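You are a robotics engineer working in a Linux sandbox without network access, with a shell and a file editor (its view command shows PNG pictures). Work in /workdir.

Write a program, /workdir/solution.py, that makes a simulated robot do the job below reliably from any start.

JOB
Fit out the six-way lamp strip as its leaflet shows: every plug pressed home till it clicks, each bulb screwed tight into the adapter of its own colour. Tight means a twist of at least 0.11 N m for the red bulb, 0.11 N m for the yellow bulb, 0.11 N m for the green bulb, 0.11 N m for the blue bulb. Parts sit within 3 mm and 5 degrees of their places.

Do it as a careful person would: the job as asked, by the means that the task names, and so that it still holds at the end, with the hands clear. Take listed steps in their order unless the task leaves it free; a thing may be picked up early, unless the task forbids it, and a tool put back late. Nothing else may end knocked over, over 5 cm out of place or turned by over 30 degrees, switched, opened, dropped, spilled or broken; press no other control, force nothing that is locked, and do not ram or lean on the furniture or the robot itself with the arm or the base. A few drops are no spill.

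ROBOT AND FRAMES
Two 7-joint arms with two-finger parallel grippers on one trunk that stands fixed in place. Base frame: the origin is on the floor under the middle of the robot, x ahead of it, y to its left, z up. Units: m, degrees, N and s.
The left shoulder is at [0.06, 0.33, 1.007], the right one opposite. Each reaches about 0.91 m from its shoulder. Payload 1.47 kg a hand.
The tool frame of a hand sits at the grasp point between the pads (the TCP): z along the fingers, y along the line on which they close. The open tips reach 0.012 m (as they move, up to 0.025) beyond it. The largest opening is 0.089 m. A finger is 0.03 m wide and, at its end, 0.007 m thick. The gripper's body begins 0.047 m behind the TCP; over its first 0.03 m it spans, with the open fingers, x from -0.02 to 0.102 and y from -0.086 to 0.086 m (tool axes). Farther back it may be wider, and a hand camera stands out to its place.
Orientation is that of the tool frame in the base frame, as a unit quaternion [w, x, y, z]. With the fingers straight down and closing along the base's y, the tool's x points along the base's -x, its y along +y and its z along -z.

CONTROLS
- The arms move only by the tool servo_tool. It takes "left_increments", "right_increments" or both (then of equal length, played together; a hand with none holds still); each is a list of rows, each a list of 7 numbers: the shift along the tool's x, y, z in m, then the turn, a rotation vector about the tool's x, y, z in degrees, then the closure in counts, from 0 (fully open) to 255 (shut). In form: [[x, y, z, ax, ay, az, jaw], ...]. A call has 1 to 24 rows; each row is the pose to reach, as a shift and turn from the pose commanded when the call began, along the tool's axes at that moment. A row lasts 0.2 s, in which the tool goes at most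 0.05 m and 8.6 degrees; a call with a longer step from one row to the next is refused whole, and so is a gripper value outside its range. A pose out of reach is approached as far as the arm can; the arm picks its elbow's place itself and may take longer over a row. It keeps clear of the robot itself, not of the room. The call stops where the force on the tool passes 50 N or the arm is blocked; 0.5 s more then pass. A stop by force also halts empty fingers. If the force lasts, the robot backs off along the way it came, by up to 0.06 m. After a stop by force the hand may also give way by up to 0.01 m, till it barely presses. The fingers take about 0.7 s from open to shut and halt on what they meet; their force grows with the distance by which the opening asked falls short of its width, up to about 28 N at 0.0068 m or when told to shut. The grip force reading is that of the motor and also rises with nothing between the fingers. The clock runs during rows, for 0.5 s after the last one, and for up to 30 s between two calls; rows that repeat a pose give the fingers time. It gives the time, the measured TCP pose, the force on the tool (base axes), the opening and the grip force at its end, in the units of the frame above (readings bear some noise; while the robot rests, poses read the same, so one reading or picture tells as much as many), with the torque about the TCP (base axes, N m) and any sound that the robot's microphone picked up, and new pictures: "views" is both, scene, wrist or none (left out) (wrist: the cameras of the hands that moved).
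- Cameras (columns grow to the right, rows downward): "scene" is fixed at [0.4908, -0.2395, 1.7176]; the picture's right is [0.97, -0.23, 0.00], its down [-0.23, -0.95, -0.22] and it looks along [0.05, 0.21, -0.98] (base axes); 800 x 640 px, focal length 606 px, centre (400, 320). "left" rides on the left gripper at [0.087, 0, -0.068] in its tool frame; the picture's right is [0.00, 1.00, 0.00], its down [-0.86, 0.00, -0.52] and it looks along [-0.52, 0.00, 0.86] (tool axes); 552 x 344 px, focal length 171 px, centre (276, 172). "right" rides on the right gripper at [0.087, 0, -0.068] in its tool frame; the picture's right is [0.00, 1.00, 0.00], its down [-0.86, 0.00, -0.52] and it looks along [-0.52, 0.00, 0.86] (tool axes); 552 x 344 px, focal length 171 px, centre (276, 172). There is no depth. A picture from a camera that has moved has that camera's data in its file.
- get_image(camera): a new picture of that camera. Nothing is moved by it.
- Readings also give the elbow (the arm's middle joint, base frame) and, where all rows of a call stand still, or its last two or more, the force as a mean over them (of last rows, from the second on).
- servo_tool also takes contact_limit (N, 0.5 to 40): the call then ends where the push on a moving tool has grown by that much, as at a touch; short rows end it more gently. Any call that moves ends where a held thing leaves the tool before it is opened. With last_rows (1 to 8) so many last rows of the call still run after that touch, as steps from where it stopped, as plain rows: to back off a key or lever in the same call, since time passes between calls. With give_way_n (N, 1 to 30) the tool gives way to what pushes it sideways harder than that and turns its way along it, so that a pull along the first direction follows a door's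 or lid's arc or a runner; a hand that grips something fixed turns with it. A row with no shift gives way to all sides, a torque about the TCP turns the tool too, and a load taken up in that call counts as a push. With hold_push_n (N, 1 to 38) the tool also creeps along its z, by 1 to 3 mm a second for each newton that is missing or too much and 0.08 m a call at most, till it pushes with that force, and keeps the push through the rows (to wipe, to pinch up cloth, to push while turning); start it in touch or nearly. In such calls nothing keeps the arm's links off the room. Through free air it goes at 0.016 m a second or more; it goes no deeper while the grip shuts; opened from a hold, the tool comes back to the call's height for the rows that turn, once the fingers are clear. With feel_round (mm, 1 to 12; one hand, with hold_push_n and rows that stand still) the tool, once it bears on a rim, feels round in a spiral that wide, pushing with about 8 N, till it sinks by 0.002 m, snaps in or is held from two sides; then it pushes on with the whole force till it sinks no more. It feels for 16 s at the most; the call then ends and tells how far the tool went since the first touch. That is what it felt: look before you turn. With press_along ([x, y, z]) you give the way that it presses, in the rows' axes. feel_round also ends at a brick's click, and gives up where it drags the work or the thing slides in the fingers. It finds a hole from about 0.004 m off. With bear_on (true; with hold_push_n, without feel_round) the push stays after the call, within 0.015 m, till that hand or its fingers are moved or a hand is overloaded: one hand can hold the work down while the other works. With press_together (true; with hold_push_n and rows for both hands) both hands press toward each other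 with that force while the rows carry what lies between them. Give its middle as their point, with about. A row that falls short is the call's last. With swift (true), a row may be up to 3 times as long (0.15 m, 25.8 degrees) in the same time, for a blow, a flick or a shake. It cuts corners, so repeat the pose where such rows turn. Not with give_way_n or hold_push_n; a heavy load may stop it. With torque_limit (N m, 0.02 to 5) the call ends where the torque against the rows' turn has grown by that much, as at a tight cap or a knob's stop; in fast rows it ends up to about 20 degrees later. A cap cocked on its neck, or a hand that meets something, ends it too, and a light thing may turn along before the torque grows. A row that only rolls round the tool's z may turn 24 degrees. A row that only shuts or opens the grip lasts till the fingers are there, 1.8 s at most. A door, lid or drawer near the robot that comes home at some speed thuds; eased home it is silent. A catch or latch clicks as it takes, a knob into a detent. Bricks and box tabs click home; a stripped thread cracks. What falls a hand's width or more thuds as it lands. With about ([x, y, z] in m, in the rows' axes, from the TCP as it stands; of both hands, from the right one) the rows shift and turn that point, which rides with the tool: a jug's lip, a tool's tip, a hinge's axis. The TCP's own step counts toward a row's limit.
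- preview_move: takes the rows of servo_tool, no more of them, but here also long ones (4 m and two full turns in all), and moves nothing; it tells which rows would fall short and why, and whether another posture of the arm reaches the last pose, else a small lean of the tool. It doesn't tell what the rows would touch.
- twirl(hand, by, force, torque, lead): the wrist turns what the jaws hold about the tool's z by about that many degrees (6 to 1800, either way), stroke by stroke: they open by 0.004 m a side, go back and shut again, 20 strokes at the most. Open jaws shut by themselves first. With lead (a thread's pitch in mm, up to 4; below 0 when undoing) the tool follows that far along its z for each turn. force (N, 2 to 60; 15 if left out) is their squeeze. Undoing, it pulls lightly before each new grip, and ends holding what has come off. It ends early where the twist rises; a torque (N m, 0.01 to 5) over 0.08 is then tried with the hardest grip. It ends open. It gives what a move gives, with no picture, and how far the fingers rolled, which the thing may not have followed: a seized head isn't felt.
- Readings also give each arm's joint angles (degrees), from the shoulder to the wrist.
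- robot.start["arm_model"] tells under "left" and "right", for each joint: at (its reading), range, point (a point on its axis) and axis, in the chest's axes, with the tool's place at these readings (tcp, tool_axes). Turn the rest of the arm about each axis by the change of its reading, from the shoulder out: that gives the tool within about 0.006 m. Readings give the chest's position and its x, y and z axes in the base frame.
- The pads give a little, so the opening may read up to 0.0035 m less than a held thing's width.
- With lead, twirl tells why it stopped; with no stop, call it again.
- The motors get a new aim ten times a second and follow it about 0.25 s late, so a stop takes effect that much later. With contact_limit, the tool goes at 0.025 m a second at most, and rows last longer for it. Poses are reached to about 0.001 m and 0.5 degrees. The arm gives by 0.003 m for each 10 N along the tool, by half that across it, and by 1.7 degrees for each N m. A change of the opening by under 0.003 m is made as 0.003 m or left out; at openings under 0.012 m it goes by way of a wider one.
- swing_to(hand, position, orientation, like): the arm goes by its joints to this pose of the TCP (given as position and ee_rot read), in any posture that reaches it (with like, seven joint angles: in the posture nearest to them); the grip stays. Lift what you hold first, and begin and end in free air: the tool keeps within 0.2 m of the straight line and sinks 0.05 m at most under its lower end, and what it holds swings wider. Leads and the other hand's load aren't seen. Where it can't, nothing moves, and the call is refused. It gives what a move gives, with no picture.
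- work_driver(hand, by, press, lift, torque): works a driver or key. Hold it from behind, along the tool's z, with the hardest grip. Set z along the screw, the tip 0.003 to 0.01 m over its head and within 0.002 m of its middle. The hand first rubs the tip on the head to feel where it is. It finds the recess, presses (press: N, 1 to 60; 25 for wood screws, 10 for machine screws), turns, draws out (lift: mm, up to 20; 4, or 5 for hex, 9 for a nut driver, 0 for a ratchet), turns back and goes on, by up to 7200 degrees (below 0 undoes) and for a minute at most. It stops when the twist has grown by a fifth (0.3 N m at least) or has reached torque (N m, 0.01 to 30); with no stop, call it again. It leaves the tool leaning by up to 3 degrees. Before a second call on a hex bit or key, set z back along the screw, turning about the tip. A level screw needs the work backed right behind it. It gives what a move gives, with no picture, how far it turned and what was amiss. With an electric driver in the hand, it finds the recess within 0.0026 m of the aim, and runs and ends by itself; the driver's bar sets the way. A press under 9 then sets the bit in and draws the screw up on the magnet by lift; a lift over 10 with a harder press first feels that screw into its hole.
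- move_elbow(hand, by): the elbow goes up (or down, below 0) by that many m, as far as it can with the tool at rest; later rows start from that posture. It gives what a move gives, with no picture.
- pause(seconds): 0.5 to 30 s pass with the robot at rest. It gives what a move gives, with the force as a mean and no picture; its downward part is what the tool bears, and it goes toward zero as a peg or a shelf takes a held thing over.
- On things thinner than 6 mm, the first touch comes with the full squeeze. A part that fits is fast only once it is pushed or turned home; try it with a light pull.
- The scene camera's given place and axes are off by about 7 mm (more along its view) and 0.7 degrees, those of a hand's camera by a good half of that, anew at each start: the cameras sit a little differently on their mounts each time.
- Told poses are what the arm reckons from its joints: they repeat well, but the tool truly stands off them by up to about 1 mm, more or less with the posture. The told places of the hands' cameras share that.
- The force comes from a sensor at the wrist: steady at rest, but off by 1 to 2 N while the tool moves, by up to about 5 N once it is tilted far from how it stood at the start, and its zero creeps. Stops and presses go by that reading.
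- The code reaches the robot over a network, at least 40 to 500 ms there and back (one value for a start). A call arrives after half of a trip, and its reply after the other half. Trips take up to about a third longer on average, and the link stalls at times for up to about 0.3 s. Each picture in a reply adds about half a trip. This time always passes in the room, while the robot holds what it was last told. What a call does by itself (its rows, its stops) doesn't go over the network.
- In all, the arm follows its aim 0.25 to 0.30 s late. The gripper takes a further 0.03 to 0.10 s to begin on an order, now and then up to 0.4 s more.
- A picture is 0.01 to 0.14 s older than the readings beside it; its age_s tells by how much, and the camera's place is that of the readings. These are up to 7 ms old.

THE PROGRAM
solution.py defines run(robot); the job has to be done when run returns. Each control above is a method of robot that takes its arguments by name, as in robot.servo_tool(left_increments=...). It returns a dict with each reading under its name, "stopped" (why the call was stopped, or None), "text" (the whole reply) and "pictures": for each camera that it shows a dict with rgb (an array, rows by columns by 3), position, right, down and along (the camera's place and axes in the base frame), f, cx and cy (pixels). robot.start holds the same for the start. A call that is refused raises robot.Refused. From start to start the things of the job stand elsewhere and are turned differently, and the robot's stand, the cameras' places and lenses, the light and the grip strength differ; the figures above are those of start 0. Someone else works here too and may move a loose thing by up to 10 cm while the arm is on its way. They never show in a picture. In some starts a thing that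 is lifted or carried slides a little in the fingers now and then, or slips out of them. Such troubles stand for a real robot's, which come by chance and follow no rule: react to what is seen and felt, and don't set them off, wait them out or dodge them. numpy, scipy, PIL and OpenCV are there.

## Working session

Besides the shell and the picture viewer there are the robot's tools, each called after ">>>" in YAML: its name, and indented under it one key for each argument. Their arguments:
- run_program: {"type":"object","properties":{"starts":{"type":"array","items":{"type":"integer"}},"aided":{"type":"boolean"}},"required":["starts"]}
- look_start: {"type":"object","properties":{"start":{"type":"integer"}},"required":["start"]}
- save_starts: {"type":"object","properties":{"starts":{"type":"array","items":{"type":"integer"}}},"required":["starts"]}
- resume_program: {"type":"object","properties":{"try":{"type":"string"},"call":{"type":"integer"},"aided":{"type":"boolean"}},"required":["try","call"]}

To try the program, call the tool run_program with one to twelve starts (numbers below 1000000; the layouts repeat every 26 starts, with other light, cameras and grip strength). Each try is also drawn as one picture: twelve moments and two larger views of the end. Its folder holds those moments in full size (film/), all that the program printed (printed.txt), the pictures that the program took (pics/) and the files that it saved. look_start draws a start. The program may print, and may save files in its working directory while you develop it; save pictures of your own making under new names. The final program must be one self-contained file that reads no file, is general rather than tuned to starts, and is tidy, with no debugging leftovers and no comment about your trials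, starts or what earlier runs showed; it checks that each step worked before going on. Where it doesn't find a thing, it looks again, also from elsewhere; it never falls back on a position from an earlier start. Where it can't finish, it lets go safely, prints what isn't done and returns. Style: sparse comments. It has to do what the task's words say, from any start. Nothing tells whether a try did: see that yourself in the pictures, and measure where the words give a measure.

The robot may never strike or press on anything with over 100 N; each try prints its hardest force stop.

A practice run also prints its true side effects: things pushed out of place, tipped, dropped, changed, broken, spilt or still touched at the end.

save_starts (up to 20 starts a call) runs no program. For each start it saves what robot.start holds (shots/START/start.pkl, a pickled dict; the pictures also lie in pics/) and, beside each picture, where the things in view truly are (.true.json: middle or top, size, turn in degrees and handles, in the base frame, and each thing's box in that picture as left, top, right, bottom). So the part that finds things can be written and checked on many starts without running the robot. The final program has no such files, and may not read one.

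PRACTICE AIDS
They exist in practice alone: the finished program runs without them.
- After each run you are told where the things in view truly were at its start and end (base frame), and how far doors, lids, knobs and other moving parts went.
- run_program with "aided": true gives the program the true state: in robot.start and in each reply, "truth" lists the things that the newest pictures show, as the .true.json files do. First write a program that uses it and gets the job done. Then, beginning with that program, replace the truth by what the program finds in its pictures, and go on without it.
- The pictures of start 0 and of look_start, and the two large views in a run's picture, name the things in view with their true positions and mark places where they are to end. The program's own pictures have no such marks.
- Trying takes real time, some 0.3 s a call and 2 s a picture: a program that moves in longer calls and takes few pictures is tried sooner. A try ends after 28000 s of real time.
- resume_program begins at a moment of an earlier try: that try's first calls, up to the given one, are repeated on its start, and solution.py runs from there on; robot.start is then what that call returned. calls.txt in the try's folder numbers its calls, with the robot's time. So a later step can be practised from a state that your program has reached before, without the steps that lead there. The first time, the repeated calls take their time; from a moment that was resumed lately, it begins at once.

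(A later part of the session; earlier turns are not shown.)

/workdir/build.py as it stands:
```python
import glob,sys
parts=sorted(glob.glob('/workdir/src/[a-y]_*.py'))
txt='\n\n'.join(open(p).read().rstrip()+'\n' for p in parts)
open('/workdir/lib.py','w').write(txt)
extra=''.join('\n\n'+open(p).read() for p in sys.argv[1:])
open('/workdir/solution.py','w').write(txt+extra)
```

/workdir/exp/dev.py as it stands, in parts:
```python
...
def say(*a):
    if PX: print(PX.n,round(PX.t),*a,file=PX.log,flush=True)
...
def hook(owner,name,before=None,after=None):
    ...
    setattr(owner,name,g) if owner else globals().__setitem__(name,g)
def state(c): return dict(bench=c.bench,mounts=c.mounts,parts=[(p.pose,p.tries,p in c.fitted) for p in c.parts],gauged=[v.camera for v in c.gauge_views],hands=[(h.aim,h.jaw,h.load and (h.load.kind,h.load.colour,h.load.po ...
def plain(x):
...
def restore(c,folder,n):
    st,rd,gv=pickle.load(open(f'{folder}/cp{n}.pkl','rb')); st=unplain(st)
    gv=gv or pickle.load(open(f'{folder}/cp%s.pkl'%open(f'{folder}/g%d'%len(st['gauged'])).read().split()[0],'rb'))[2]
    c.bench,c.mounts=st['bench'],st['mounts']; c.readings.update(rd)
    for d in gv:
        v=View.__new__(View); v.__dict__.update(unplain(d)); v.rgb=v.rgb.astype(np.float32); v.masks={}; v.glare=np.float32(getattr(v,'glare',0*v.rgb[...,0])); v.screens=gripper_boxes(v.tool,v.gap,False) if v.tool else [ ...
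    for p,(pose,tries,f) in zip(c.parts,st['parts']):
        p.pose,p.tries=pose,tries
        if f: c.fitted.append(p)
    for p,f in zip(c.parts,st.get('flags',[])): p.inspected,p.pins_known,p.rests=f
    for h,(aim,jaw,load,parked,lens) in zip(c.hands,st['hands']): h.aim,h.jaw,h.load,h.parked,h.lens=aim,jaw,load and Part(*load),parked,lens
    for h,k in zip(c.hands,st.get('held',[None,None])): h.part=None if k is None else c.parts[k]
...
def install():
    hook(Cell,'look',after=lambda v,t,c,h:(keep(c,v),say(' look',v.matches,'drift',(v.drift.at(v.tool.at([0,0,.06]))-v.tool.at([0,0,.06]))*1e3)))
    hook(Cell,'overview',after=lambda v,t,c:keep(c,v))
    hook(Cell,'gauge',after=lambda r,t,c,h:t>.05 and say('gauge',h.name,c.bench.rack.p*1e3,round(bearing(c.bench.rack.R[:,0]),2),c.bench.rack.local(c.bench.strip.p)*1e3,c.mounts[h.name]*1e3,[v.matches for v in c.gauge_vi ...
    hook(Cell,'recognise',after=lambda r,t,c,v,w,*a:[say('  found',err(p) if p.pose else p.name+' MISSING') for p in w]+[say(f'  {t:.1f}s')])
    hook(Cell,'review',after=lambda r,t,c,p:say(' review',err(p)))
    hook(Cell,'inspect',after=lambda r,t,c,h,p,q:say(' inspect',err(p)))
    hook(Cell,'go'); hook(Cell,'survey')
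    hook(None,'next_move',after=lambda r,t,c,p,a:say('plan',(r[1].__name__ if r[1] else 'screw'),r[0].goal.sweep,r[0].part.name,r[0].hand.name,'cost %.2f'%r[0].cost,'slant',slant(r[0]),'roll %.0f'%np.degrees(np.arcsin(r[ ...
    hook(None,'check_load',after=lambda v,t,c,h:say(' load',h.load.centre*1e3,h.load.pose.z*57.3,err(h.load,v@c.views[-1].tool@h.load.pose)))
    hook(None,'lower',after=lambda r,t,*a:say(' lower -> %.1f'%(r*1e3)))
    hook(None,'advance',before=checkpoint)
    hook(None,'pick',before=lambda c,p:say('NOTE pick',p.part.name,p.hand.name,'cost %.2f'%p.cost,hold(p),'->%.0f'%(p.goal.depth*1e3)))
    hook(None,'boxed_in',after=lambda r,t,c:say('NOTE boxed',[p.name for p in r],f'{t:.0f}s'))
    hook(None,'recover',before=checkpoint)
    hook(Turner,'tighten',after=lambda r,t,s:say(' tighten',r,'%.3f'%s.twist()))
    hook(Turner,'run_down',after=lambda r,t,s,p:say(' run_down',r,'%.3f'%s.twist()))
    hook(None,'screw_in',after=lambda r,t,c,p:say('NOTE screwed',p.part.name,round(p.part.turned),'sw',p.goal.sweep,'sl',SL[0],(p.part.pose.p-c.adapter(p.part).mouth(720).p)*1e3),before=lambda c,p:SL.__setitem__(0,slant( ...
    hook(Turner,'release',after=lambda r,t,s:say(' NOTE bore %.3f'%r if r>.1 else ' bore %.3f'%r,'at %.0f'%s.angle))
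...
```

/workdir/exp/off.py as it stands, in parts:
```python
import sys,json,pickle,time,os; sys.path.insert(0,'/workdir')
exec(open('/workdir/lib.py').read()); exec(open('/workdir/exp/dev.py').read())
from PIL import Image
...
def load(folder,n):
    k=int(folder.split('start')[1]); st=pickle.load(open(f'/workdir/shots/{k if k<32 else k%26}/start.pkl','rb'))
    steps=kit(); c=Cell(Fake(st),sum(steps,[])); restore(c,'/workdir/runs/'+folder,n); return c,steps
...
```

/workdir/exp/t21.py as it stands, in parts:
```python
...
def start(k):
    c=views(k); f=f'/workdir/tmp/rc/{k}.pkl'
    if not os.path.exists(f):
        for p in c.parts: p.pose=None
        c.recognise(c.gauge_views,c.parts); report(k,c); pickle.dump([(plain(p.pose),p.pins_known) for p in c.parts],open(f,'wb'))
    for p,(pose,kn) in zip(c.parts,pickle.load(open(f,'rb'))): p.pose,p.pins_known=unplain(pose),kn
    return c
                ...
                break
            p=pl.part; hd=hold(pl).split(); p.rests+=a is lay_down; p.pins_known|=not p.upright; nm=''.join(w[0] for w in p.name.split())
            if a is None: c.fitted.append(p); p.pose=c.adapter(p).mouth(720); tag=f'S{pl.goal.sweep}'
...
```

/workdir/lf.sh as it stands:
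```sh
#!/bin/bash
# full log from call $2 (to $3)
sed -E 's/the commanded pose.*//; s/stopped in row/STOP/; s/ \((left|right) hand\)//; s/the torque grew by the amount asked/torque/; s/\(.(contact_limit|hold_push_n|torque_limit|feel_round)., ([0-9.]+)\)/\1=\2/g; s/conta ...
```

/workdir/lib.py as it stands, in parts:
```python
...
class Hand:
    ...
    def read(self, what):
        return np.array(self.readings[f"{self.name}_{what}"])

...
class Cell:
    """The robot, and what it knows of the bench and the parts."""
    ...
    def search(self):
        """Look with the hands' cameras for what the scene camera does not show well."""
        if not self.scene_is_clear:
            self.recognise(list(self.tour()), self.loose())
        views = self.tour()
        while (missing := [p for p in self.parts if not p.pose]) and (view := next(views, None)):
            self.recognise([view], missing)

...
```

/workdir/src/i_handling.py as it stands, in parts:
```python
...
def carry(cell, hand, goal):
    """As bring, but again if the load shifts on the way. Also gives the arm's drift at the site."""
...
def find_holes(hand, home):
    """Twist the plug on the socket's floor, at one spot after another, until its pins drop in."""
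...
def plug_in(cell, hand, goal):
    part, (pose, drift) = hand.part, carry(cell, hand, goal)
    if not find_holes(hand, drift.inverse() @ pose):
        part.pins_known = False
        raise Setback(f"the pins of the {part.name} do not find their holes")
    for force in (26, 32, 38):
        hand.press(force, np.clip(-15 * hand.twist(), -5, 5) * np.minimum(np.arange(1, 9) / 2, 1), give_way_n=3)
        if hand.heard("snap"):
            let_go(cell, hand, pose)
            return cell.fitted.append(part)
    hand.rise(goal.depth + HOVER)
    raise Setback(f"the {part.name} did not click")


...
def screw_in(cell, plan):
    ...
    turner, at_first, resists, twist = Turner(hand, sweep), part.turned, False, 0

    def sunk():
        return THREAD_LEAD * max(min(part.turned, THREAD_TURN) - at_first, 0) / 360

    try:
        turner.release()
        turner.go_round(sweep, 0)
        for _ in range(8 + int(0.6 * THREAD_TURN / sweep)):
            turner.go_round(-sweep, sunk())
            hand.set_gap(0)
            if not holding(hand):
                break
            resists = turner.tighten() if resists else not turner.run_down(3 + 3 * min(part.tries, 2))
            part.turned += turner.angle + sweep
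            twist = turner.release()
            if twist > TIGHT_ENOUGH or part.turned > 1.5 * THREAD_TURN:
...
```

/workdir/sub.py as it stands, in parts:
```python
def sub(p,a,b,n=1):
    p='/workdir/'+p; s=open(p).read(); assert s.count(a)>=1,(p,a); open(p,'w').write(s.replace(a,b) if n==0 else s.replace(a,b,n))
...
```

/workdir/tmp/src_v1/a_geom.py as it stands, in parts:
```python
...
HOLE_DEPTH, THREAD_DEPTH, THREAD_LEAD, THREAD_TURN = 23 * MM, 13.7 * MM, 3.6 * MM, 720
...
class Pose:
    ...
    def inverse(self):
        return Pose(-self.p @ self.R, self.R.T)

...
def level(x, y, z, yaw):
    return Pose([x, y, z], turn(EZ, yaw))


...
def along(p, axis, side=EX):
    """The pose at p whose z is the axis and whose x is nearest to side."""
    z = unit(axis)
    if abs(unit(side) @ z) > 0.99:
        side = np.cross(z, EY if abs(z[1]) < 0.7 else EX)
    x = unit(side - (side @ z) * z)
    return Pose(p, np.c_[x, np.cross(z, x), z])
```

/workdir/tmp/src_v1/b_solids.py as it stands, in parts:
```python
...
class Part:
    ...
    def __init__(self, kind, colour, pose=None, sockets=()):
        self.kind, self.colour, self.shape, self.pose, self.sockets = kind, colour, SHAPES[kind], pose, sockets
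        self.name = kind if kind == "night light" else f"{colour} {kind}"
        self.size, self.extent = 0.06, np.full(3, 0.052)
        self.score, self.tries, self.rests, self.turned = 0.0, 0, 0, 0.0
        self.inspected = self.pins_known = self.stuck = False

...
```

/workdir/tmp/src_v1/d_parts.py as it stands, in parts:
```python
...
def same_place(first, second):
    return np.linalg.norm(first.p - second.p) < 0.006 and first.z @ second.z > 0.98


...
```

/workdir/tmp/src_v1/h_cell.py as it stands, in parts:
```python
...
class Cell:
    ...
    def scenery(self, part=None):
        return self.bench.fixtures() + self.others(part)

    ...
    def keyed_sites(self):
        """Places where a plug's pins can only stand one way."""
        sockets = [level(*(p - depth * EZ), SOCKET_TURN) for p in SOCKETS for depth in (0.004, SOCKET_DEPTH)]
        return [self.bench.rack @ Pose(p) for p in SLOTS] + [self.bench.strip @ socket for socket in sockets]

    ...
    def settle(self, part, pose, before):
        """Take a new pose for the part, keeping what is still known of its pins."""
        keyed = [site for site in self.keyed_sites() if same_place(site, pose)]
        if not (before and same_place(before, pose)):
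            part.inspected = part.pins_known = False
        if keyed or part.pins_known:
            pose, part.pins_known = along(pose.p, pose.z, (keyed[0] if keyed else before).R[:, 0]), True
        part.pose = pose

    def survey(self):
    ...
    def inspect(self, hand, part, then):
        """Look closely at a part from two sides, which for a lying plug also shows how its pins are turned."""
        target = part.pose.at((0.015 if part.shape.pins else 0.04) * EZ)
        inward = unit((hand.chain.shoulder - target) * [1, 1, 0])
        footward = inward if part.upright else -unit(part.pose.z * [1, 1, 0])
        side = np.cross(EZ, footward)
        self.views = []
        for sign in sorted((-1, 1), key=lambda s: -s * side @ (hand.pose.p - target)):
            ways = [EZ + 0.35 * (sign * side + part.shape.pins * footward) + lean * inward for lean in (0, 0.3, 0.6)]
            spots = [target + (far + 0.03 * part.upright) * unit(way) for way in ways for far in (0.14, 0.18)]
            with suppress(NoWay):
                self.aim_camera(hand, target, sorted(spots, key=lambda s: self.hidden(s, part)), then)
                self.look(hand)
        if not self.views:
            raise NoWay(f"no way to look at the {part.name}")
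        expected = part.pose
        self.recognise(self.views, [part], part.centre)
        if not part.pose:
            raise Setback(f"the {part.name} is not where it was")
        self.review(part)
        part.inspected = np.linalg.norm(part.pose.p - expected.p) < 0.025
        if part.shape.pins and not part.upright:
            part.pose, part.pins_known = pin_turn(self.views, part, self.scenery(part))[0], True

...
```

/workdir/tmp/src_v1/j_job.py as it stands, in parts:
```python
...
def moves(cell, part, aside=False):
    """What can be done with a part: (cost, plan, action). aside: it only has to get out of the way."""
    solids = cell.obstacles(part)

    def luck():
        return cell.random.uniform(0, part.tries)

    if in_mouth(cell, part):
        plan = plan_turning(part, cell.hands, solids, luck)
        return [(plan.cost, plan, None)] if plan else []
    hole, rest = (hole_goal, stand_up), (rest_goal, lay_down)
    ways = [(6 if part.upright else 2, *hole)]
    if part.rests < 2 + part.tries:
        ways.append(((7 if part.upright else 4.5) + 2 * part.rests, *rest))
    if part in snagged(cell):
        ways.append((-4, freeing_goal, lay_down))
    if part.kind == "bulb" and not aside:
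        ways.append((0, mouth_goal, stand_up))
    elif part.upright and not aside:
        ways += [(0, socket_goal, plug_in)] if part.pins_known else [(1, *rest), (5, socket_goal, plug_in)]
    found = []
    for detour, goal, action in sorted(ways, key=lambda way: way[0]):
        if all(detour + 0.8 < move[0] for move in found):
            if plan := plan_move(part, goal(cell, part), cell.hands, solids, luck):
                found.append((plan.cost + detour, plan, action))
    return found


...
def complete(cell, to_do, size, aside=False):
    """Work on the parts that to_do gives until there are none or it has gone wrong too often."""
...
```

```bash
cd /workdir && python3 - <<'E'
from sub import *
sub('src/b_solids.py','self.inspected = self.pins_known = self.stuck = False','self.inspected = self.stuck = False')
sub('src/h_cell.py','''        """Take a new pose for the part, keeping what is still known of its pins."""
        keyed = [site for site in self.keyed_sites() if same_place(site, pose)]
        if not (before and same_place(before, pose)):
            part.inspected = part.pins_known = False
        if keyed or part.pins_known:
            pose, part.pins_known = along(pose.p, pose.z, (keyed[0] if keyed else before).R[:, 0]), True
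        part.pose = pose
''','''        """Take a new pose for the part, keeping what is still known of its pins."""
        known = [site for site in (*self.keyed_sites(), before) if site and same_place(site, pose)]
        part.inspected &= before in known
        part.pose = along(pose.p, pose.z, known[0].R[:, 0]) if known else pose
''')
sub('src/h_cell.py','part.pose, part.pins_known = pin_turn(self.views, part, self.scenery(part))[0], True','part.pose = pin_turn(self.views, part, self.scenery(part))[0]')
sub('src/i_handling.py','''    part, (pose, drift) = hand.part, carry(cell, hand, goal)
    if not find_holes(hand, drift.inverse() @ pose):
        part.pins_known = False
        raise Setback''','''    part = hand.part
    for _ in range(4):
        pose, drift = carry(cell, hand, goal)
        if find_holes(hand, drift.inverse() @ pose):
            break
        # The pins may be turned otherwise than thought; four such steps cover every way.
        hand.load.pose = hand.load.pose @ level(0, 0, 0, 45)
    else:
        raise Setback''')
sub('src/i_handling.py','range(8 + int(0.6 * THREAD_TURN / sweep))','range(2 * THREAD_TURN // sweep)')
sub('src/j_job.py','ways += [(0, socket_goal, plug_in)] if part.pins_known else [(1, *rest), (5, socket_goal, plug_in)]','ways.append((0, socket_goal, plug_in))')
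sub('src/j_job.py','''    hole, rest = (hole_goal, stand_up), (rest_goal, lay_down)
    ways = [(6 if part.upright else 2, *hole)]''','''    ways = [(6 if part.upright else 2, hole_goal, stand_up)]''')
sub('src/j_job.py','+ 2 * part.rests, *rest))','+ 2 * part.rests, rest_goal, lay_down))')
sub('exp/dev.py','(p.inspected,p.pins_known,p.rests)','(p.inspected,0,p.rests)')
sub('exp/dev.py','p.inspected,p.pins_known,p.rests=f','p.inspected,_,p.rests=f')
sub('exp/dev.py',"    hook(None,'advance',before=checkpoint)\n","    hook(None,'advance',before=checkpoint)\n    hook(None,'find_holes',after=lambda r,t,*a:r or say('NOTE window missed'))\n")
E
sed -i 's/(plain(p.pose),p.pins_known)/(plain(p.pose),0)/; s/p.pose,p.pins_known=unplain(pose),kn/p.pose=unplain(pose)/; s/ p.pins_known|=not p.upright;//' exp/t21.py
grep -n "THREAD_TURN" src/a_geom.py; sed -n '/^class Pose/,/^def /p' src/a_geom.py | head -50; sed -n '/^def pin_turn/,$p' src/d_parts.py; grep -rn "pin_turn" src/*.py exp/*.py | cut -c1-100
cat > exp/blind.py <<'E'
_pt=pin_turn; _rng=np.random.default_rng(int(time.time()))
def pin_turn(*a):
    by=_rng.uniform(-90,90); say('NOTE pins off by',round(by))
    return (_pt(*a)[0]@level(0,0,0,by),)
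def work(cell,steps):
    for ill in (at_the_brink,snagged,boxed_in): complete(cell,lambda:ill(cell),1,aside=True)
    return all(complete(cell,lambda:[p for p in step if p not in cell.fitted],len(step)) for step in steps[:2])
E
python3 build.py exp/dev.py exp/blind.py; tail -9 solution.py | cut -c1-100
```

```text
25:HOLE_DEPTH, THREAD_DEPTH, THREAD_LEAD, THREAD_TURN = 23 * MM, 13.7 * MM, 3.6 * MM, 720
class Pose:
    def __init__(self, p, R=np.eye(3)):
        self.p, self.R = np.array(p, float), np.array(R, float)

    def __matmul__(self, other):
        return Pose(self.at(other.p), self.R @ other.R)

    def at(self, points):
        return np.asarray(points) @ self.R.T + self.p

    def local(self, points):
        return (np.asarray(points) - self.p) @ self.R

    def inverse(self):
        return Pose(-self.p @ self.R, self.R.T)

    def shifted(self, by):
        return Pose(self.p + by, self.R)

    def nudged(self, x):
        return self @ Pose(x[:3], spin(x[3:6]))

    def as_nudge(self):
        return np.r_[self.p, Rotation.from_matrix(self.R).as_rotvec()]

    @property
    def z(self):
        return self.R[:, 2]


def level(x, y, z, yaw):
def pin_turn(views, part, solids=()):
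    """Turn a plug's pose so that its x runs from pin to pin; also gives how clearly the pins show."""
    turns = np.arange(0, 180, 3.0)
    heights = -np.linspace(0.15, 0.85, 6) * PIN_LENGTH
    spots = (PIN_SPREAD * np.array([1, -1])[:, None, None] * heading(turns)[:, None, None] + heights[:, None] * EZ)
    points = part.pose.at(spots.reshape(-1, 3))
    total, count = np.zeros(len(turns)), np.zeros(len(turns))
    for view in views:
        across = unit(np.cross(part.pose.z, view.pose.p - points))
        lines = points[:, None] + np.arange(-4, 4.1)[:, None] * MM * across[:, None]
        light = view.sample(view.rgb, view.project(lines)).min(2)
        core, left, right = light[:, 3:6].mean(1), light[:, :2].mean(1), light[:, 7:].mean(1)
        ridge = np.maximum(core - np.maximum(left, right), 0.5 * (np.minimum(left, right) - core))
        seen = view.sees(points, [part, *solids]).reshape(len(turns), -1)
        total += (np.tanh(np.maximum(ridge, 0) / 40).reshape(len(turns), -1) * seen).sum(1)
        count += seen.sum(1)
    score = total / (count + 4)
    best = score.argmax()
    near = np.abs(wrap(turns - turns[best], 180)) < 25
    weight = np.maximum(score - 0.75 * score[best], 0) * near + 1e-9 * near
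    angle = turns[best] + (weight @ wrap(turns - turns[best], 180)) / weight.sum()
    return part.pose @ level(0, 0, 0, angle), score[best]
src/d_parts.py:172:        best.score += 0.2 * (pin_turn(views, best, solids)[1] - 0.3)
src/d_parts.py:224:def pin_turn(views, part, solids=()):
src/h_cell.py:279:            part.pose = pin_turn(self.views, part, self.scenery(part))[0]
exp/t3.py:17:        f.pose,cl=pin_turn(vs,f,oth); s='roll %.1f clear %.2f'%(np.degrees(np.arcsin(f.


_pt=pin_turn; _rng=np.random.default_rng(int(time.time()))
def pin_turn(*a):
    by=_rng.uniform(-90,90); say('NOTE pins off by',round(by))
    return (_pt(*a)[0]@level(0,0,0,by),)
def work(cell,steps):
    for ill in (at_the_brink,snagged,boxed_in): complete(cell,lambda:ill(cell),1,aside=True)
    return all(complete(cell,lambda:[p for p in step if p not in cell.fitted],len(step)) for step in
```

```bash
cd /workdir && cat > exp/blind.py <<'E'
_rng=np.random.default_rng(int(time.time())); _inspect=Cell.inspect
def inspect(c,h,p,q):
    _inspect(c,h,p,q)
    if p.shape.pins and not p.upright and p.pose:
        by=_rng.uniform(-90,90); say('NOTE pins off by',round(by)); p.pose=p.pose@level(0,0,0,by)
Cell.inspect=inspect
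def work(cell,steps):
    for ill in (at_the_brink,snagged,boxed_in): complete(cell,lambda:ill(cell),1,aside=True)
    return all(complete(cell,lambda:[p for p in step if p not in cell.fitted],len(step)) for step in steps[:2])
E
python3 build.py exp/dev.py exp/blind.py
```

```text
(no output)
```

>>> run_program:
  starts: [242,248,233,237,230,250,244,243]
  aided: true

```text
start 242: the program ran to its end; ended at 1686 s after 766 calls; force stops 0; side effects: none; picture: runs/055_start242/film.png
truly, at the start (base frame, m): dome night light middle [0.231, 0.109, 0.754], turned 101.0 degrees; dome night light middle [0.411, 0.208, 0.754], turned -57.0 degrees; red bulb adapter middle [0.293, 0.042, 0.75], turned 122.0 degrees; yellow bulb adapter middle [0.669, -0.063, 0.751], turned -133.0 degrees; green bulb adapter middle [0.656, -0.154, 0.75], turned 20.0 degrees; blue bulb adapter middle [0.513, -0.175, 0.75], turned 110.0 degrees; red bulb middle [0.449, -0.135, 0.749], turned -126.0 degrees; yellow bulb middle [0.438, 0.093, 0.772], turned -45.0 degrees; green bulb middle [0.542, 0.077, 0.749], turned -141.0 degrees; blue bulb middle [0.389, -0.05, 0.749], turned -53.0 degrees; stand post middle [0.714, -0.219, 0.8], turned -45.0 degrees; lamp strip leaflet middle [0.759, 0.225, 0.863], turned -44.0 degrees; stopper rod middle [0.755, -0.178, 0.806], turned -45.0 degrees
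truly, at the end (base frame, m): dome night light middle [0.53, 0.199, 0.781], turned 180.0 degrees; dome night light middle [0.666, 0.063, 0.781], turned 0.0 degrees; red bulb adapter middle [0.484, 0.244, 0.785], turned -180.0 degrees; yellow bulb adapter middle [0.575, 0.154, 0.785], turned -180.0 degrees; green bulb adapter middle [0.62, 0.108, 0.785], turned 180.0 degrees; blue bulb adapter middle [0.711, 0.018, 0.785], turned -180.0 degrees; red bulb middle [0.451, -0.018, 0.773], turned -122.0 degrees; yellow bulb middle [0.438, 0.093, 0.772], turned -45.0 degrees; green bulb middle [0.542, 0.077, 0.749], turned -141.0 degrees; blue bulb middle [0.373, -0.066, 0.749], turned -124.0 degrees
the red bulb is not where it was
no way to bring the night light to its place
no way to bring the blue adapter to its place
Not done: red bulb, yellow bulb, green bulb, blue bulb

start 248: the program ran to its end; ended at 1383 s after 636 calls; force stops 0; side effects: none; picture: runs/055_start248/film.png
truly, at the start (base frame, m): dome night light middle [0.341, -0.033, 0.754], turned -126.0 degrees; dome night light middle [0.524, 0.1, 0.753], turned 50.0 degrees; red bulb adapter middle [0.302, 0.041, 0.75], turned 139.0 degrees; yellow bulb adapter middle [0.698, -0.095, 0.75], turned -126.0 degrees; green bulb adapter middle [0.7, -0.182, 0.75], turned 21.0 degrees; blue bulb adapter middle [0.59, -0.063, 0.777], turned -97.0 degrees; red bulb middle [0.422, -0.092, 0.749], turned 137.0 degrees; yellow bulb middle [0.595, 0.034, 0.749], turned -38.0 degrees; green bulb middle [0.459, 0.146, 0.749], turned -134.0 degrees; blue bulb middle [0.628, -0.239, 0.749], turned -165.0 degrees; lamp strip leaflet middle [0.75, 0.194, 0.863], turned -42.0 degrees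; stand post middle [0.75, -0.255, 0.8], turned -45.0 degrees; stopper rod middle [0.791, -0.214, 0.806], turned -45.0 degrees
truly, at the end (base frame, m): dome night light middle [0.565, 0.163, 0.781], turned -180.0 degrees; dome night light middle [0.701, 0.028, 0.781], turned 180.0 degrees; red bulb adapter middle [0.52, 0.209, 0.785], turned 180.0 degrees; yellow bulb adapter middle [0.61, 0.118, 0.785], turned 0.0 degrees; green bulb adapter middle [0.655, 0.073, 0.785], turned -180.0 degrees; blue bulb adapter middle [0.746, -0.018, 0.785], turned -180.0 degrees; red bulb middle [0.538, -0.121, 0.772], turned -65.0 degrees; yellow bulb middle [0.595, 0.034, 0.749], turned -38.0 degrees; green bulb middle [0.459, 0.146, 0.749], turned -134.0 degrees; blue bulb middle [0.628, -0.239, 0.749], turned -165.0 degrees
the night light did not click
no way to bring the blue adapter to its place
no way to bring the blue adapter to its place
Not done: red bulb, yellow bulb, green bulb, blue bulb

start 233: the program ran to its end; ended at 1255 s after 545 calls; force stops 0; side effects: none; picture: runs/055_start233/film.png
truly, at the start (base frame, m): dome night light middle [0.477, 0.011, 0.773], turned -45.0 degrees; dome night light middle [0.319, 0.047, 0.754], turned -144.0 degrees; red bulb adapter middle [0.64, 0.047, 0.75], turned -124.0 degrees; yellow bulb adapter middle [0.585, -0.174, 0.75], turned -53.0 degrees; green bulb adapter middle [0.613, 0.018, 0.777], turned -156.0 degrees; blue bulb adapter middle [0.71, -0.034, 0.75], turned -69.0 degrees; red bulb middle [0.574, 0.126, 0.749], turned -87.0 degrees; yellow bulb middle [0.46, 0.208, 0.749], turned -137.0 degrees; green bulb middle [0.456, -0.062, 0.749], turned -84.0 degrees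; blue bulb middle [0.684, -0.16, 0.749], turned -116.0 degrees; stand post middle [0.75, -0.184, 0.8], turned -45.0 degrees; stopper rod middle [0.791, -0.143, 0.806], turned -45.0 degrees; lamp strip leaflet middle [0.74, 0.261, 0.863], turned -45.0 degrees; spacer sleeve middle [0.764, -0.29, 0.745], turned -45.0 degrees
truly, at the end (base frame, m): dome night light middle [0.565, 0.234, 0.781], turned 0.0 degrees; dome night light middle [0.701, 0.098, 0.781], turned 0.0 degrees; red bulb adapter middle [0.521, 0.279, 0.785], turned -180.0 degrees; yellow bulb adapter middle [0.61, 0.189, 0.785], turned -180.0 degrees; green bulb adapter middle [0.656, 0.144, 0.785], turned -180.0 degrees; blue bulb adapter middle [0.746, 0.053, 0.785], turned 0.0 degrees; red bulb middle [0.574, 0.126, 0.749], turned -87.0 degrees; yellow bulb middle [0.46, 0.208, 0.749], turned -137.0 degrees; green bulb middle [0.538, -0.049, 0.772], turned -120.0 degrees; blue bulb middle [0.684, -0.16, 0.749], turned -116.0 degrees
no way to bring the night light to its place
no way to bring the night light to its place
Not done: red bulb, yellow bulb, green bulb, blue bulb

start 237: the program ran to its end; ended at 1511 s after 700 calls; force stops 0; side effects: none; picture: runs/055_start237/film.png
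truly, at the start (base frame, m): dome night light middle [0.761, -0.198, 0.753], turned 78.0 degrees; dome night light middle [0.443, 0.081, 0.753], turned -135.0 degrees; red bulb adapter middle [0.337, -0.008, 0.75], turned 55.0 degrees; yellow bulb adapter middle [0.569, -0.11, 0.777], turned -45.0 degrees; green bulb adapter middle [0.646, -0.087, 0.75], turned -42.0 degrees; blue bulb adapter middle [0.411, -0.152, 0.75], turned -62.0 degrees; red bulb middle [0.696, -0.353, 0.749], turned 172.0 degrees; yellow bulb middle [0.572, -0.01, 0.749], turned -114.0 degrees; green bulb middle [0.452, -0.105, 0.772], turned -45.0 degrees; blue bulb middle [0.588, -0.331, 0.749], turned -96.0 degrees; stand post middle [0.785, -0.361, 0.8], turned -45.0 degrees; stopper rod middle [0.826, -0.32, 0.806], turned -45.0 degrees
truly, at the end (base frame, m): dome night light middle [0.736, -0.079, 0.781], turned 0.0 degrees; dome night light middle [0.601, 0.057, 0.781], turned -180.0 degrees; red bulb adapter middle [0.555, 0.103, 0.785], turned 0.0 degrees; yellow bulb adapter middle [0.646, 0.012, 0.785], turned 0.0 degrees; green bulb adapter middle [0.691, -0.033, 0.785], turned 0.0 degrees; blue bulb adapter middle [0.782, -0.124, 0.785], turned 180.0 degrees; red bulb middle [0.696, -0.353, 0.749], turned 172.0 degrees; yellow bulb middle [0.572, -0.01, 0.749], turned -114.0 degrees; green bulb middle [0.452, -0.105, 0.772], turned -45.0 degrees; blue bulb middle [0.574, -0.227, 0.772], turned -72.0 degrees
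no way to bring the night light to its place
no way to bring the green adapter to its place
no way to bring the blue adapter to its place
Not done: red bulb, yellow bulb, green bulb, blue bulb

start 230: the program ran to its end; ended at 881 s after 379 calls; force stops 0; side effects: none; picture: runs/055_start230/film.png
truly, at the start (base frame, m): dome night light middle [0.495, 0.02, 0.773], turned -90.0 degrees; dome night light middle [0.41, 0.18, 0.754], turned 160.0 degrees; red bulb adapter middle [0.644, 0.029, 0.75], turned -140.0 degrees; yellow bulb adapter middle [0.632, -0.18, 0.75], turned 143.0 degrees; green bulb adapter middle [0.628, -0.105, 0.75], turned 173.0 degrees; blue bulb adapter middle [0.456, -0.277, 0.75], turned -63.0 degrees; red bulb middle [0.495, -0.066, 0.772], turned -90.0 degrees; yellow bulb middle [0.52, 0.251, 0.749], turned 22.0 degrees; green bulb middle [0.631, -0.029, 0.749], turned -160.0 degrees; blue bulb middle [0.55, -0.234, 0.749], turned 64.0 degrees; stand post middle [0.55, -0.31, 0.8], turned -90.0 degrees; stopper rod middle [0.608, -0.31, 0.806], turned -90.0 degrees; spacer sleeve middle [0.485, -0.395, 0.745], turned -90.0 degrees; bean hopper middle [0.68, -0.31, 0.778], turned -90.0 degrees; clamp knob middle [0.48, -0.485, 0.741], turned -90.0 degrees; swing arm middle [0.56, -0.487, 0.741], turned -96.0 degrees
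truly, at the end (base frame, m): dome night light middle [0.715, 0.116, 0.781], turned -45.0 degrees; dome night light middle [0.715, -0.076, 0.781], turned 135.0 degrees; red bulb adapter middle [0.715, 0.18, 0.785], turned -45.0 degrees; yellow bulb adapter middle [0.715, 0.052, 0.785], turned -45.0 degrees; green bulb adapter middle [0.715, -0.012, 0.785], turned 135.0 degrees; blue bulb adapter middle [0.715, -0.14, 0.785], turned -45.0 degrees; red bulb middle [0.495, -0.066, 0.772], turned -90.0 degrees; yellow bulb middle [0.494, 0.106, 0.772], turned 85.0 degrees; green bulb middle [0.562, 0.02, 0.773], turned -176.0 degrees; blue bulb middle [0.532, -0.223, 0.749], turned 135.0 degrees
the blue bulb is not where it was
Not done: red bulb, yellow bulb, green bulb, blue bulb

start 250: the program ran to its end; ended at 1792 s after 807 calls; force stops 0; side effects: none; picture: runs/055_start250/film.png
truly, at the start (base frame, m): dome night light middle [0.221, -0.192, 0.754], turned 106.0 degrees; dome night light middle [0.447, -0.245, 0.753], turned 16.0 degrees; red bulb adapter middle [0.226, -0.295, 0.75], turned 82.0 degrees; yellow bulb adapter middle [0.425, -0.391, 0.75], turned -179.0 degrees; green bulb adapter middle [0.239, -0.62, 0.75], turned 55.0 degrees; blue bulb adapter middle [0.346, -0.686, 0.75], turned -168.0 degrees; red bulb middle [0.231, -0.428, 0.749], turned 79.0 degrees; yellow bulb middle [0.441, -0.509, 0.749], turned -63.0 degrees; green bulb middle [0.426, -0.581, 0.749], turned 180.0 degrees; blue bulb middle [0.375, -0.516, 0.772], turned -90.0 degrees; stand post middle [0.35, -0.76, 0.8], turned -90.0 degrees; spacer sleeve middle [0.285, -0.845, 0.745], turned -90.0 degrees; stopper rod middle [0.408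, -0.76, 0.806], turned -90.0 degrees; clamp knob middle [0.28, -0.935, 0.741], turned -90.0 degrees
truly, at the end (base frame, m): dome night light middle [0.515, -0.334, 0.781], turned 135.0 degrees; dome night light middle [0.515, -0.526, 0.781], turned -45.0 degrees; red bulb adapter middle [0.515, -0.27, 0.785], turned -45.0 degrees; yellow bulb adapter middle [0.515, -0.398, 0.785], turned -45.0 degrees; green bulb adapter middle [0.515, -0.463, 0.785], turned -45.0 degrees; blue bulb adapter middle [0.515, -0.59, 0.785], turned 135.0 degrees; red bulb middle [0.303, -0.503, 0.771], turned 150.0 degrees; yellow bulb middle [0.441, -0.509, 0.749], turned -63.0 degrees; green bulb middle [0.426, -0.581, 0.749], turned 180.0 degrees; blue bulb middle [0.375, -0.516, 0.772], turned -90.0 degrees; stand post middle [0.35, -0.76, 0.8], turned -90.0 degrees
the night light slipped from the fingers
no way to bring the red adapter to its place
the red adapter slipped from the fingers
Not done: red bulb, yellow bulb, green bulb, blue bulb

start 244: the program ran to its end; ended at 1174 s after 500 calls; force stops 0; side effects: none; picture: runs/055_start244/film.png
truly, at the start (base frame, m): dome night light middle [0.523, -0.288, 0.754], turned -72.0 degrees; dome night light middle [0.548, -0.011, 0.753], turned -143.0 degrees; red bulb adapter middle [0.442, 0.089, 0.75], turned -129.0 degrees; yellow bulb adapter middle [0.716, -0.156, 0.75], turned 130.0 degrees; green bulb adapter middle [0.444, -0.171, 0.751], turned 30.0 degrees; blue bulb adapter middle [0.673, -0.346, 0.75], turned -49.0 degrees; red bulb middle [0.704, -0.259, 0.749], turned 129.0 degrees; yellow bulb middle [0.296, -0.038, 0.749], turned -34.0 degrees; green bulb middle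 [0.389, -0.114, 0.749], turned -12.0 degrees; blue bulb middle [0.669, -0.116, 0.75], turned -123.0 degrees; stand post middle [0.75, -0.325, 0.8], turned -45.0 degrees; lamp strip leaflet middle [0.79, 0.087, 0.863], turned -47.0 degrees; stopper rod middle [0.791, -0.284, 0.806], turned -45.0 degrees
truly, at the end (base frame, m): dome night light middle [0.566, 0.093, 0.781], turned -180.0 degrees; dome night light middle [0.701, -0.043, 0.781], turned -180.0 degrees; red bulb adapter middle [0.52, 0.138, 0.785], turned -180.0 degrees; yellow bulb adapter middle [0.611, 0.048, 0.785], turned -180.0 degrees; green bulb adapter middle [0.656, 0.002, 0.785], turned 0.0 degrees; blue bulb adapter middle [0.746, -0.089, 0.785], turned -180.0 degrees; red bulb middle [0.704, -0.259, 0.749], turned 129.0 degrees; yellow bulb middle [0.418, -0.07, 0.772], turned -102.0 degrees; green bulb middle [0.389, -0.114, 0.749], turned -12.0 degrees; blue bulb middle [0.669, -0.116, 0.75], turned -123.0 degrees
no way to bring the yellow adapter to its place
Not done: red bulb, yellow bulb, green bulb, blue bulb

start 243: the program ran to its end; ended at 1409 s after 665 calls; force stops 0; side effects: none; picture: runs/055_start243/film.png
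truly, at the start (base frame, m): dome night light middle [0.356, -0.242, 0.754], turned 149.0 degrees; dome night light middle [0.538, -0.037, 0.755], turned -79.0 degrees; red bulb adapter middle [0.316, 0.221, 0.75], turned 112.0 degrees; yellow bulb adapter middle [0.542, 0.154, 0.752], turned -91.0 degrees; green bulb adapter middle [0.526, -0.13, 0.75], turned 168.0 degrees; blue bulb adapter middle [0.34, -0.153, 0.75], turned -99.0 degrees; red bulb middle [0.342, 0.029, 0.749], turned -87.0 degrees; yellow bulb middle [0.463, 0.253, 0.749], turned 8.0 degrees; green bulb middle [0.354, 0.149, 0.768], turned 173.0 degrees; blue bulb middle [0.481, -0.223, 0.749], turned 140.0 degrees; stopper rod middle [0.508, -0.31, 0.806], turned -90.0 degrees; stand post middle [0.45, -0.31, 0.8], turned -90.0 degrees; bean hopper middle [0.58, -0.31, 0.778], turned -90.0 degrees; spacer sleeve middle [0.385, -0.395, 0.745], turned -90.0 degrees; clamp knob middle [0.38, -0.485, 0.741], turned -90.0 degrees; swing arm middle [0.46, -0.488, 0.741], turned -96.0 degrees
truly, at the end (base frame, m): dome night light middle [0.614, -0.075, 0.781], turned -45.0 degrees; dome night light middle [0.615, 0.116, 0.781], turned 135.0 degrees; red bulb adapter middle [0.615, 0.18, 0.785], turned 135.0 degrees; yellow bulb adapter middle [0.615, 0.052, 0.785], turned -45.0 degrees; green bulb adapter middle [0.615, -0.012, 0.785], turned 135.0 degrees; blue bulb adapter middle [0.615, -0.14, 0.785], turned -45.0 degrees; red bulb middle [0.32, 0.025, 0.749], turned -159.0 degrees; yellow bulb middle [0.444, 0.178, 0.773], turned 161.0 degrees; green bulb middle [0.354, 0.149, 0.768], turned 173.0 degrees; blue bulb middle [0.481, -0.223, 0.749], turned 140.0 degrees
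the yellow bulb is not where it was
no way to bring the blue adapter to its place
Not done: red bulb, yellow bulb, green bulb, blue bulb
```

```bash
cd /workdir && python3 build.py && for k in 242 248 233 237 230 250 244 243; do echo -n "$k: "; grep -E "NOTE (pins off|window)|heard: .*snap|SETBACK (no way to bring|the .* (click|slipped))" runs/055_start$k/log.txt | sed -E 's/.*pins off by /off/; s/.*window missed/m/; s/.*snap.*/OK;/; s/.*no way.*/NW/; s/.*click.*/NOCLICK/; s/.*slipped.*/SLIP/' | tr '\n' ' '; echo; done; n=$(grep "did not click" runs/055_start248/log.txt | cut -d' ' -f1); W=135 ./lf.sh 055_start248 $((n-12)) $((n+4)) | grep -v "lower ->"
```

```text
242: off82 m m NW OK; off-7 OK; off79 m m NW OK; off-23 OK; off68 off51 m m m OK; off32 off46 m m m OK; 
248: off47 NOCLICK m m m OK; off10 OK; m NW m NW OK; off-25 off-15 OK; off4 off18 OK; off-32 off13 OK; 
233: OK; off47 m NW m NW m OK; m OK; off10 off-25 OK; off-15 off4 OK; off18 off-32 m OK; 
237: off24 OK; off-83 m m NW OK; OK; off31 m m m NW OK; off-75 m m OK; off15 off80 m m NW OK; 
230: off47 OK; off10 OK; off-25 OK; off-15 OK; off4 off18 OK; off-32 off13 OK; 
250: off-30 SLIP off-77 m m OK; off48 off81 m m OK; off87 m m OK; off80 m m OK; off-21 off-44 m OK; off-26 NW off-44 off51 SLIP off-11 OK; 
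244: off11 OK; off89 off-19 OK; off-15 OK; off55 m m NW m OK; off-28 off-1 OK; off-50 m OK; 
243: off11 m m m OK; off89 m m OK; off-19 off-15 OK; off55 off-28 m NW OK; off-1 off-50 m OK; off-9 off-4 OK; 
93 213.1 r servo 1 [558.9 159.7 833. ] g 46.5 F [-0.3,0.0,-0.7] T [0.0,-0.04,0.0] 
94 215.1 r servo 6 [565. 160.7 833.3] g 46.5 F [-0.5,0.2,-0.3] T [-0.04,-0.07,-0.02] 
95 217.2 r servo 11 cl=3 [564.8 161.2 827.6] g 46.5 F [-0.1,0.4,0.4] T [-0.04,-0.05,0.0] STOP 7: force; 
96 223.4 r servo 21 push=5 tl=0.06 [562.8 159.6 826.2] g 45.8 F [0.0,0.3,0.9] T [-0.02,-0.06,0.0] STOP 18: torque; 
97 225.7 r servo 6 push=9 tl=0.1 [562.8 160.7 825.5] g 45.8 F [-1.3,0.2,7.6] T [-0.17,-0.05,-0.01] 
98 227.8 r servo 8 push=5 tl=0.08 [563.2 160.8 825.7] g 45.8 F [-0.4,0.2,0.3] T [-0.03,-0.04,0.0] STOP 5: torque; 
99 230.1 r servo 6 push=9 tl=0.1 [563.6 162. 824.7] g 45.8 F [-1.7,1.0,8.4] T [-0.16,-0.08,-0.01] 
100 232.2 r servo 8 push=5 tl=0.1 [563.9 162. 825.1] g 45.8 F [-0.7,0.4,1.0] T [0.01,-0.01,0.0] STOP 6: torque; 
101 234.5 r servo 6 push=9 tl=0.1 [564.3 163.6 823.9] g 45.8 F [-1.0,1.3,7.3] T [-0.14,-0.03,-0.01] 
102 236.8 r servo 8 push=26 [568.9 168.5 816.9] g 46.5 F [1.5,3.9,22.4] T [0.06,-0.03,-0.27] 
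103 239.0 r servo 8 push=32 [569.5 167.7 809.2] g 45.8 F [-0.2,1.2,27.7] T [0.06,-0.08,-0.05] 
104 241.8 r servo 8 push=38 [569.5 167.6 805.3] g 45.8 F [-0.6,0.5,0.3] T [0.01,-0.14,-0.01] stops so far: 1 STOP 8: the arm was blocke
105 243.4 r servo 3 [570. 167.7 846.7] g 45.8 F [-0.4,0.1,-0.5] T [-0.02,-0.06,-0.01] stops so far: 1
105 243 SETBACK the night light did not click
105 243 == checkpoint
106 244.3 r servo 1 [569.9 167.5 856.2] g 45.8 F [-0.2,0.1,-0.7] T [-0.01,-0.04,0.0] stops so far: 1
107 246.2 r swing 0 [469. 56.1 860.7] g 45.8 F [-0.2,0.2,-0.6] T [-0.02,-0.03,-0.01] [ 51 18 -8 117 5 34 -5] stops so far: 1
108 247.2 r swing 0 [469.4 56.4 830.5] g 45.8 F [-0.5,0.0,-0.6] T [0.0,-0.08,0.0] [ 50 21 -7 118 6 30 -6] stops so far: 1
109 247 look 88 drift [0.2 0.9 0.1]
109 247 load [-0. 0. 5.4] [ 42.4 0. -38.6] night light [464.4 53. 815.2] tilt 36 ERR [-4.6 -2. 1.2] tilt 24 yaw 124.0 pins 160/17
```

```bash
cd /workdir && cat > exp/st4.py <<'E'
import glob,re,sys,numpy as np
np.set_printoptions(precision=1,suppress=True,linewidth=200)
def P(l): return np.array([float(x) for x in re.search(r'\[([^\]]*)\] g',l).group(1).split()])
R=[];odd=[]
for f in sorted(sum([glob.glob(f'runs/{p}_*/log.txt') for p in sys.argv[1:]],[])):
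    L=open(f).read().split('\n')
    for i,l in enumerate(L):
        if "('hold_push_n', 26)" in l:
            lo=max(k for k in range(i) if 'lower ->' in L[k]); fl=float(L[lo].split('->')[1])
            n9=sum("('hold_push_n', 9)" in x for x in L[lo:i])
            sink=(P(L[lo-1])-P(L[i-1]))[2]; lat=np.linalg.norm((P(l)-P(L[i-1]))[:2]); dz=(P(L[i-1])-P(l))[2]
            more=0 if 'snap' in l else 1 if 'snap' in L[i+1] else 2 if 'snap' in L[i+2] else 9
            r=[fl,sink,fl-sink,n9,lat,dz,more]; R.append(r)
            if more or n9>1 or sink<4.3: odd.append((f.split('/')[1],l.split()[0],np.array(r)))
R=np.array(R); print(len(R),'floor sink height n9 lat dz more'); print(np.percentile(R,[0,1,5,50,95,99,100],axis=0))
for o in odd: print(*o)
E
python3 exp/st4.py 048 049 053 054 055; echo; grep -c "hold_push_n', 9)" runs/055*/log.txt | tr '\n' ' '
```

```text
337 floor sink height n9 lat dz more
[[11.1  0.1  4.8  1.   0.2  0.8  0. ]
 [13.3  2.   7.   1.   0.3  7.5  0. ]
 [14.   4.8  8.2  1.   0.5 10.9  0. ]
 [17.9  5.9 12.   1.   1.6 12.1  0. ]
 [19.1  6.8 13.4  1.   3.  13.   0. ]
 [20.9 10.4 15.3  1.   3.6 14.5  1. ]
 [23.8 13.  18.3  3.   6.7 15.6  9. ]]
048_start200 177 [17.5  6.3 11.2  1.   3.  11.3  2. ]
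048_start201 273 [14.1  6.1  8.   1.   0.6 11.8  1. ]
048_start202 178 [14.   5.5  8.5  1.   1.7 12.1  1. ]
048_start204 473 [15.2  5.7  9.5  1.   1.8 12.9  1. ]
048_start208 280 [13.9  6.1  7.8  1.   1.  11.4  1. ]
049_start220 180 [13.3  0.1 13.2  1.   2.2  0.8  9. ]
053_start230 283 [18.1  5.7 12.4  1.   1.9 11.8  1. ]
053_start237 292 [18.3  6.2 12.1  3.   2.1 12.1  0. ]
054_start243 74 [12.4  1.  11.4  1.   1.  11.5  0. ]
054_start244 168 [14.   5.7  8.3  1.   1.6 11.6  1. ]
054_start245 204 [15.3  2.  13.3  1.   2.7 13.9  0. ]
054_start248 184 [18.   6.6 11.4  2.   3.  11.6  0. ]
055_start230 201 [13.5  3.7  9.8  1.   4.3 10.1  1. ]
055_start230 304 [14.2  2.  12.2  1.   2.6 12.   0. ]
055_start230 373 [14.3  1.7 12.6  1.   2.6 12.4  0. ]
055_start233 313 [13.9  2.3 11.6  1.   1.7 12.3  0. ]
055_start233 377 [17.9  3.8 14.1  1.   2.7 14.6  0. ]
055_start233 540 [13.9  2.2 11.7  1.   1.1 12.7  0. ]
055_start237 532 [14.3  2.2 12.1  1.   1.1 12.2  0. ]
055_start242 390 [18.5  4.1 14.4  1.   1.5 14.2  0. ]
055_start248 102 [18.9  3.7 15.2  3.   6.7  7.   9. ]
055_start248 568 [13.7  2.2 11.5  1.   2.6 11.5  0. ]
055_start250 189 [15.4  2.5 12.9  1.   3.  11.4  0. ]

runs/055_start230/log.txt:6 runs/055_start233/log.txt:7 runs/055_start237/log.txt:8 runs/055_start242/log.txt:7 runs/055_start243/log.txt:6 runs/055_start244/log.txt:6 runs/055_start248/log.txt:12 runs/055_start250/log.txt:7 
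```

```bash
cd /workdir && python3 - <<'E'
from sub import *
sub('src/i_handling.py','''    for force in (26, 32, 38):
''','''    caught = hand.pose.p[2]
    for force in (26, 32, 38):
''')
sub('src/i_handling.py','''            return cell.fitted.append(part)
''','''            return cell.fitted.append(part)
        if caught - hand.pose.p[2] < 0.008:
            break
''')
E
sed -n '/^def find_holes/,/^class Turner/p' src/i_handling.py; python3 build.py exp/dev.py
```

```text
def find_holes(hand, home):
    """Twist the plug on the socket's floor, at one spot after another, until its pins drop in."""
    def height():
        return (hand.pose @ hand.load.pose).p[2] - home.p[2]

    # Under the push the arm gives outward, so the spots are centred a little toward the shoulder.
    inward = unit((hand.chain.shoulder - home.p) * [1, 1, 0]) * MM
    ring = [inward + 3 * turn(EZ, by) @ inward for by in (60, -60, 180, 0, 120, -120)]
    for shift in (inward, *ring):
        seat = home.shifted(shift) @ level(0, 0, 0, 20) @ hand.load.pose.inverse()
        hand.move(seat.shifted((PIN_LENGTH + 0.005) * EZ))
        floor = lower(hand, seat, [PIN_LENGTH, PIN_LENGTH - 0.004], PIN_LENGTH - 0.008)
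        for limit in (0.06, 0.08, 0.1):
            angles = np.arange(0, max(41 - clockwise(seat, hand.pose), 3), 2)[:24]
            free = hand.press(5, angles, torque_limit=limit, give_way_n=2)
            if not free or height() < floor - 0.0025:
                hand.press(9, [-2, -4, -6, -6, -6, -6], torque_limit=0.1, give_way_n=2)
                if height() < floor - 0.0035 or height() < PIN_LENGTH - 0.0045:
                    return True
            if free:
                break
        hand.rise(PIN_LENGTH + 0.005 - height())
    return False


def plug_in(cell, hand, goal):
    part = hand.part
    for _ in range(4):
        pose, drift = carry(cell, hand, goal)
        if find_holes(hand, drift.inverse() @ pose):
            break
        # The pins may be turned otherwise than thought; four such steps cover every way.
        hand.load.pose = hand.load.pose @ level(0, 0, 0, 45)
    else:
        raise Setback(f"the pins of the {part.name} do not find their holes")
    caught = hand.pose.p[2]
    for force in (26, 32, 38):
        hand.press(force, np.clip(-15 * hand.twist(), -5, 5) * np.minimum(np.arange(1, 9) / 2, 1), give_way_n=3)
        if hand.heard("snap"):
            let_go(cell, hand, pose)
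            return cell.fitted.append(part)
        if caught - hand.pose.p[2] < 0.008:
            break
    hand.rise(goal.depth + HOVER)
    raise Setback(f"the {part.name} did not click")


class Turner:
```

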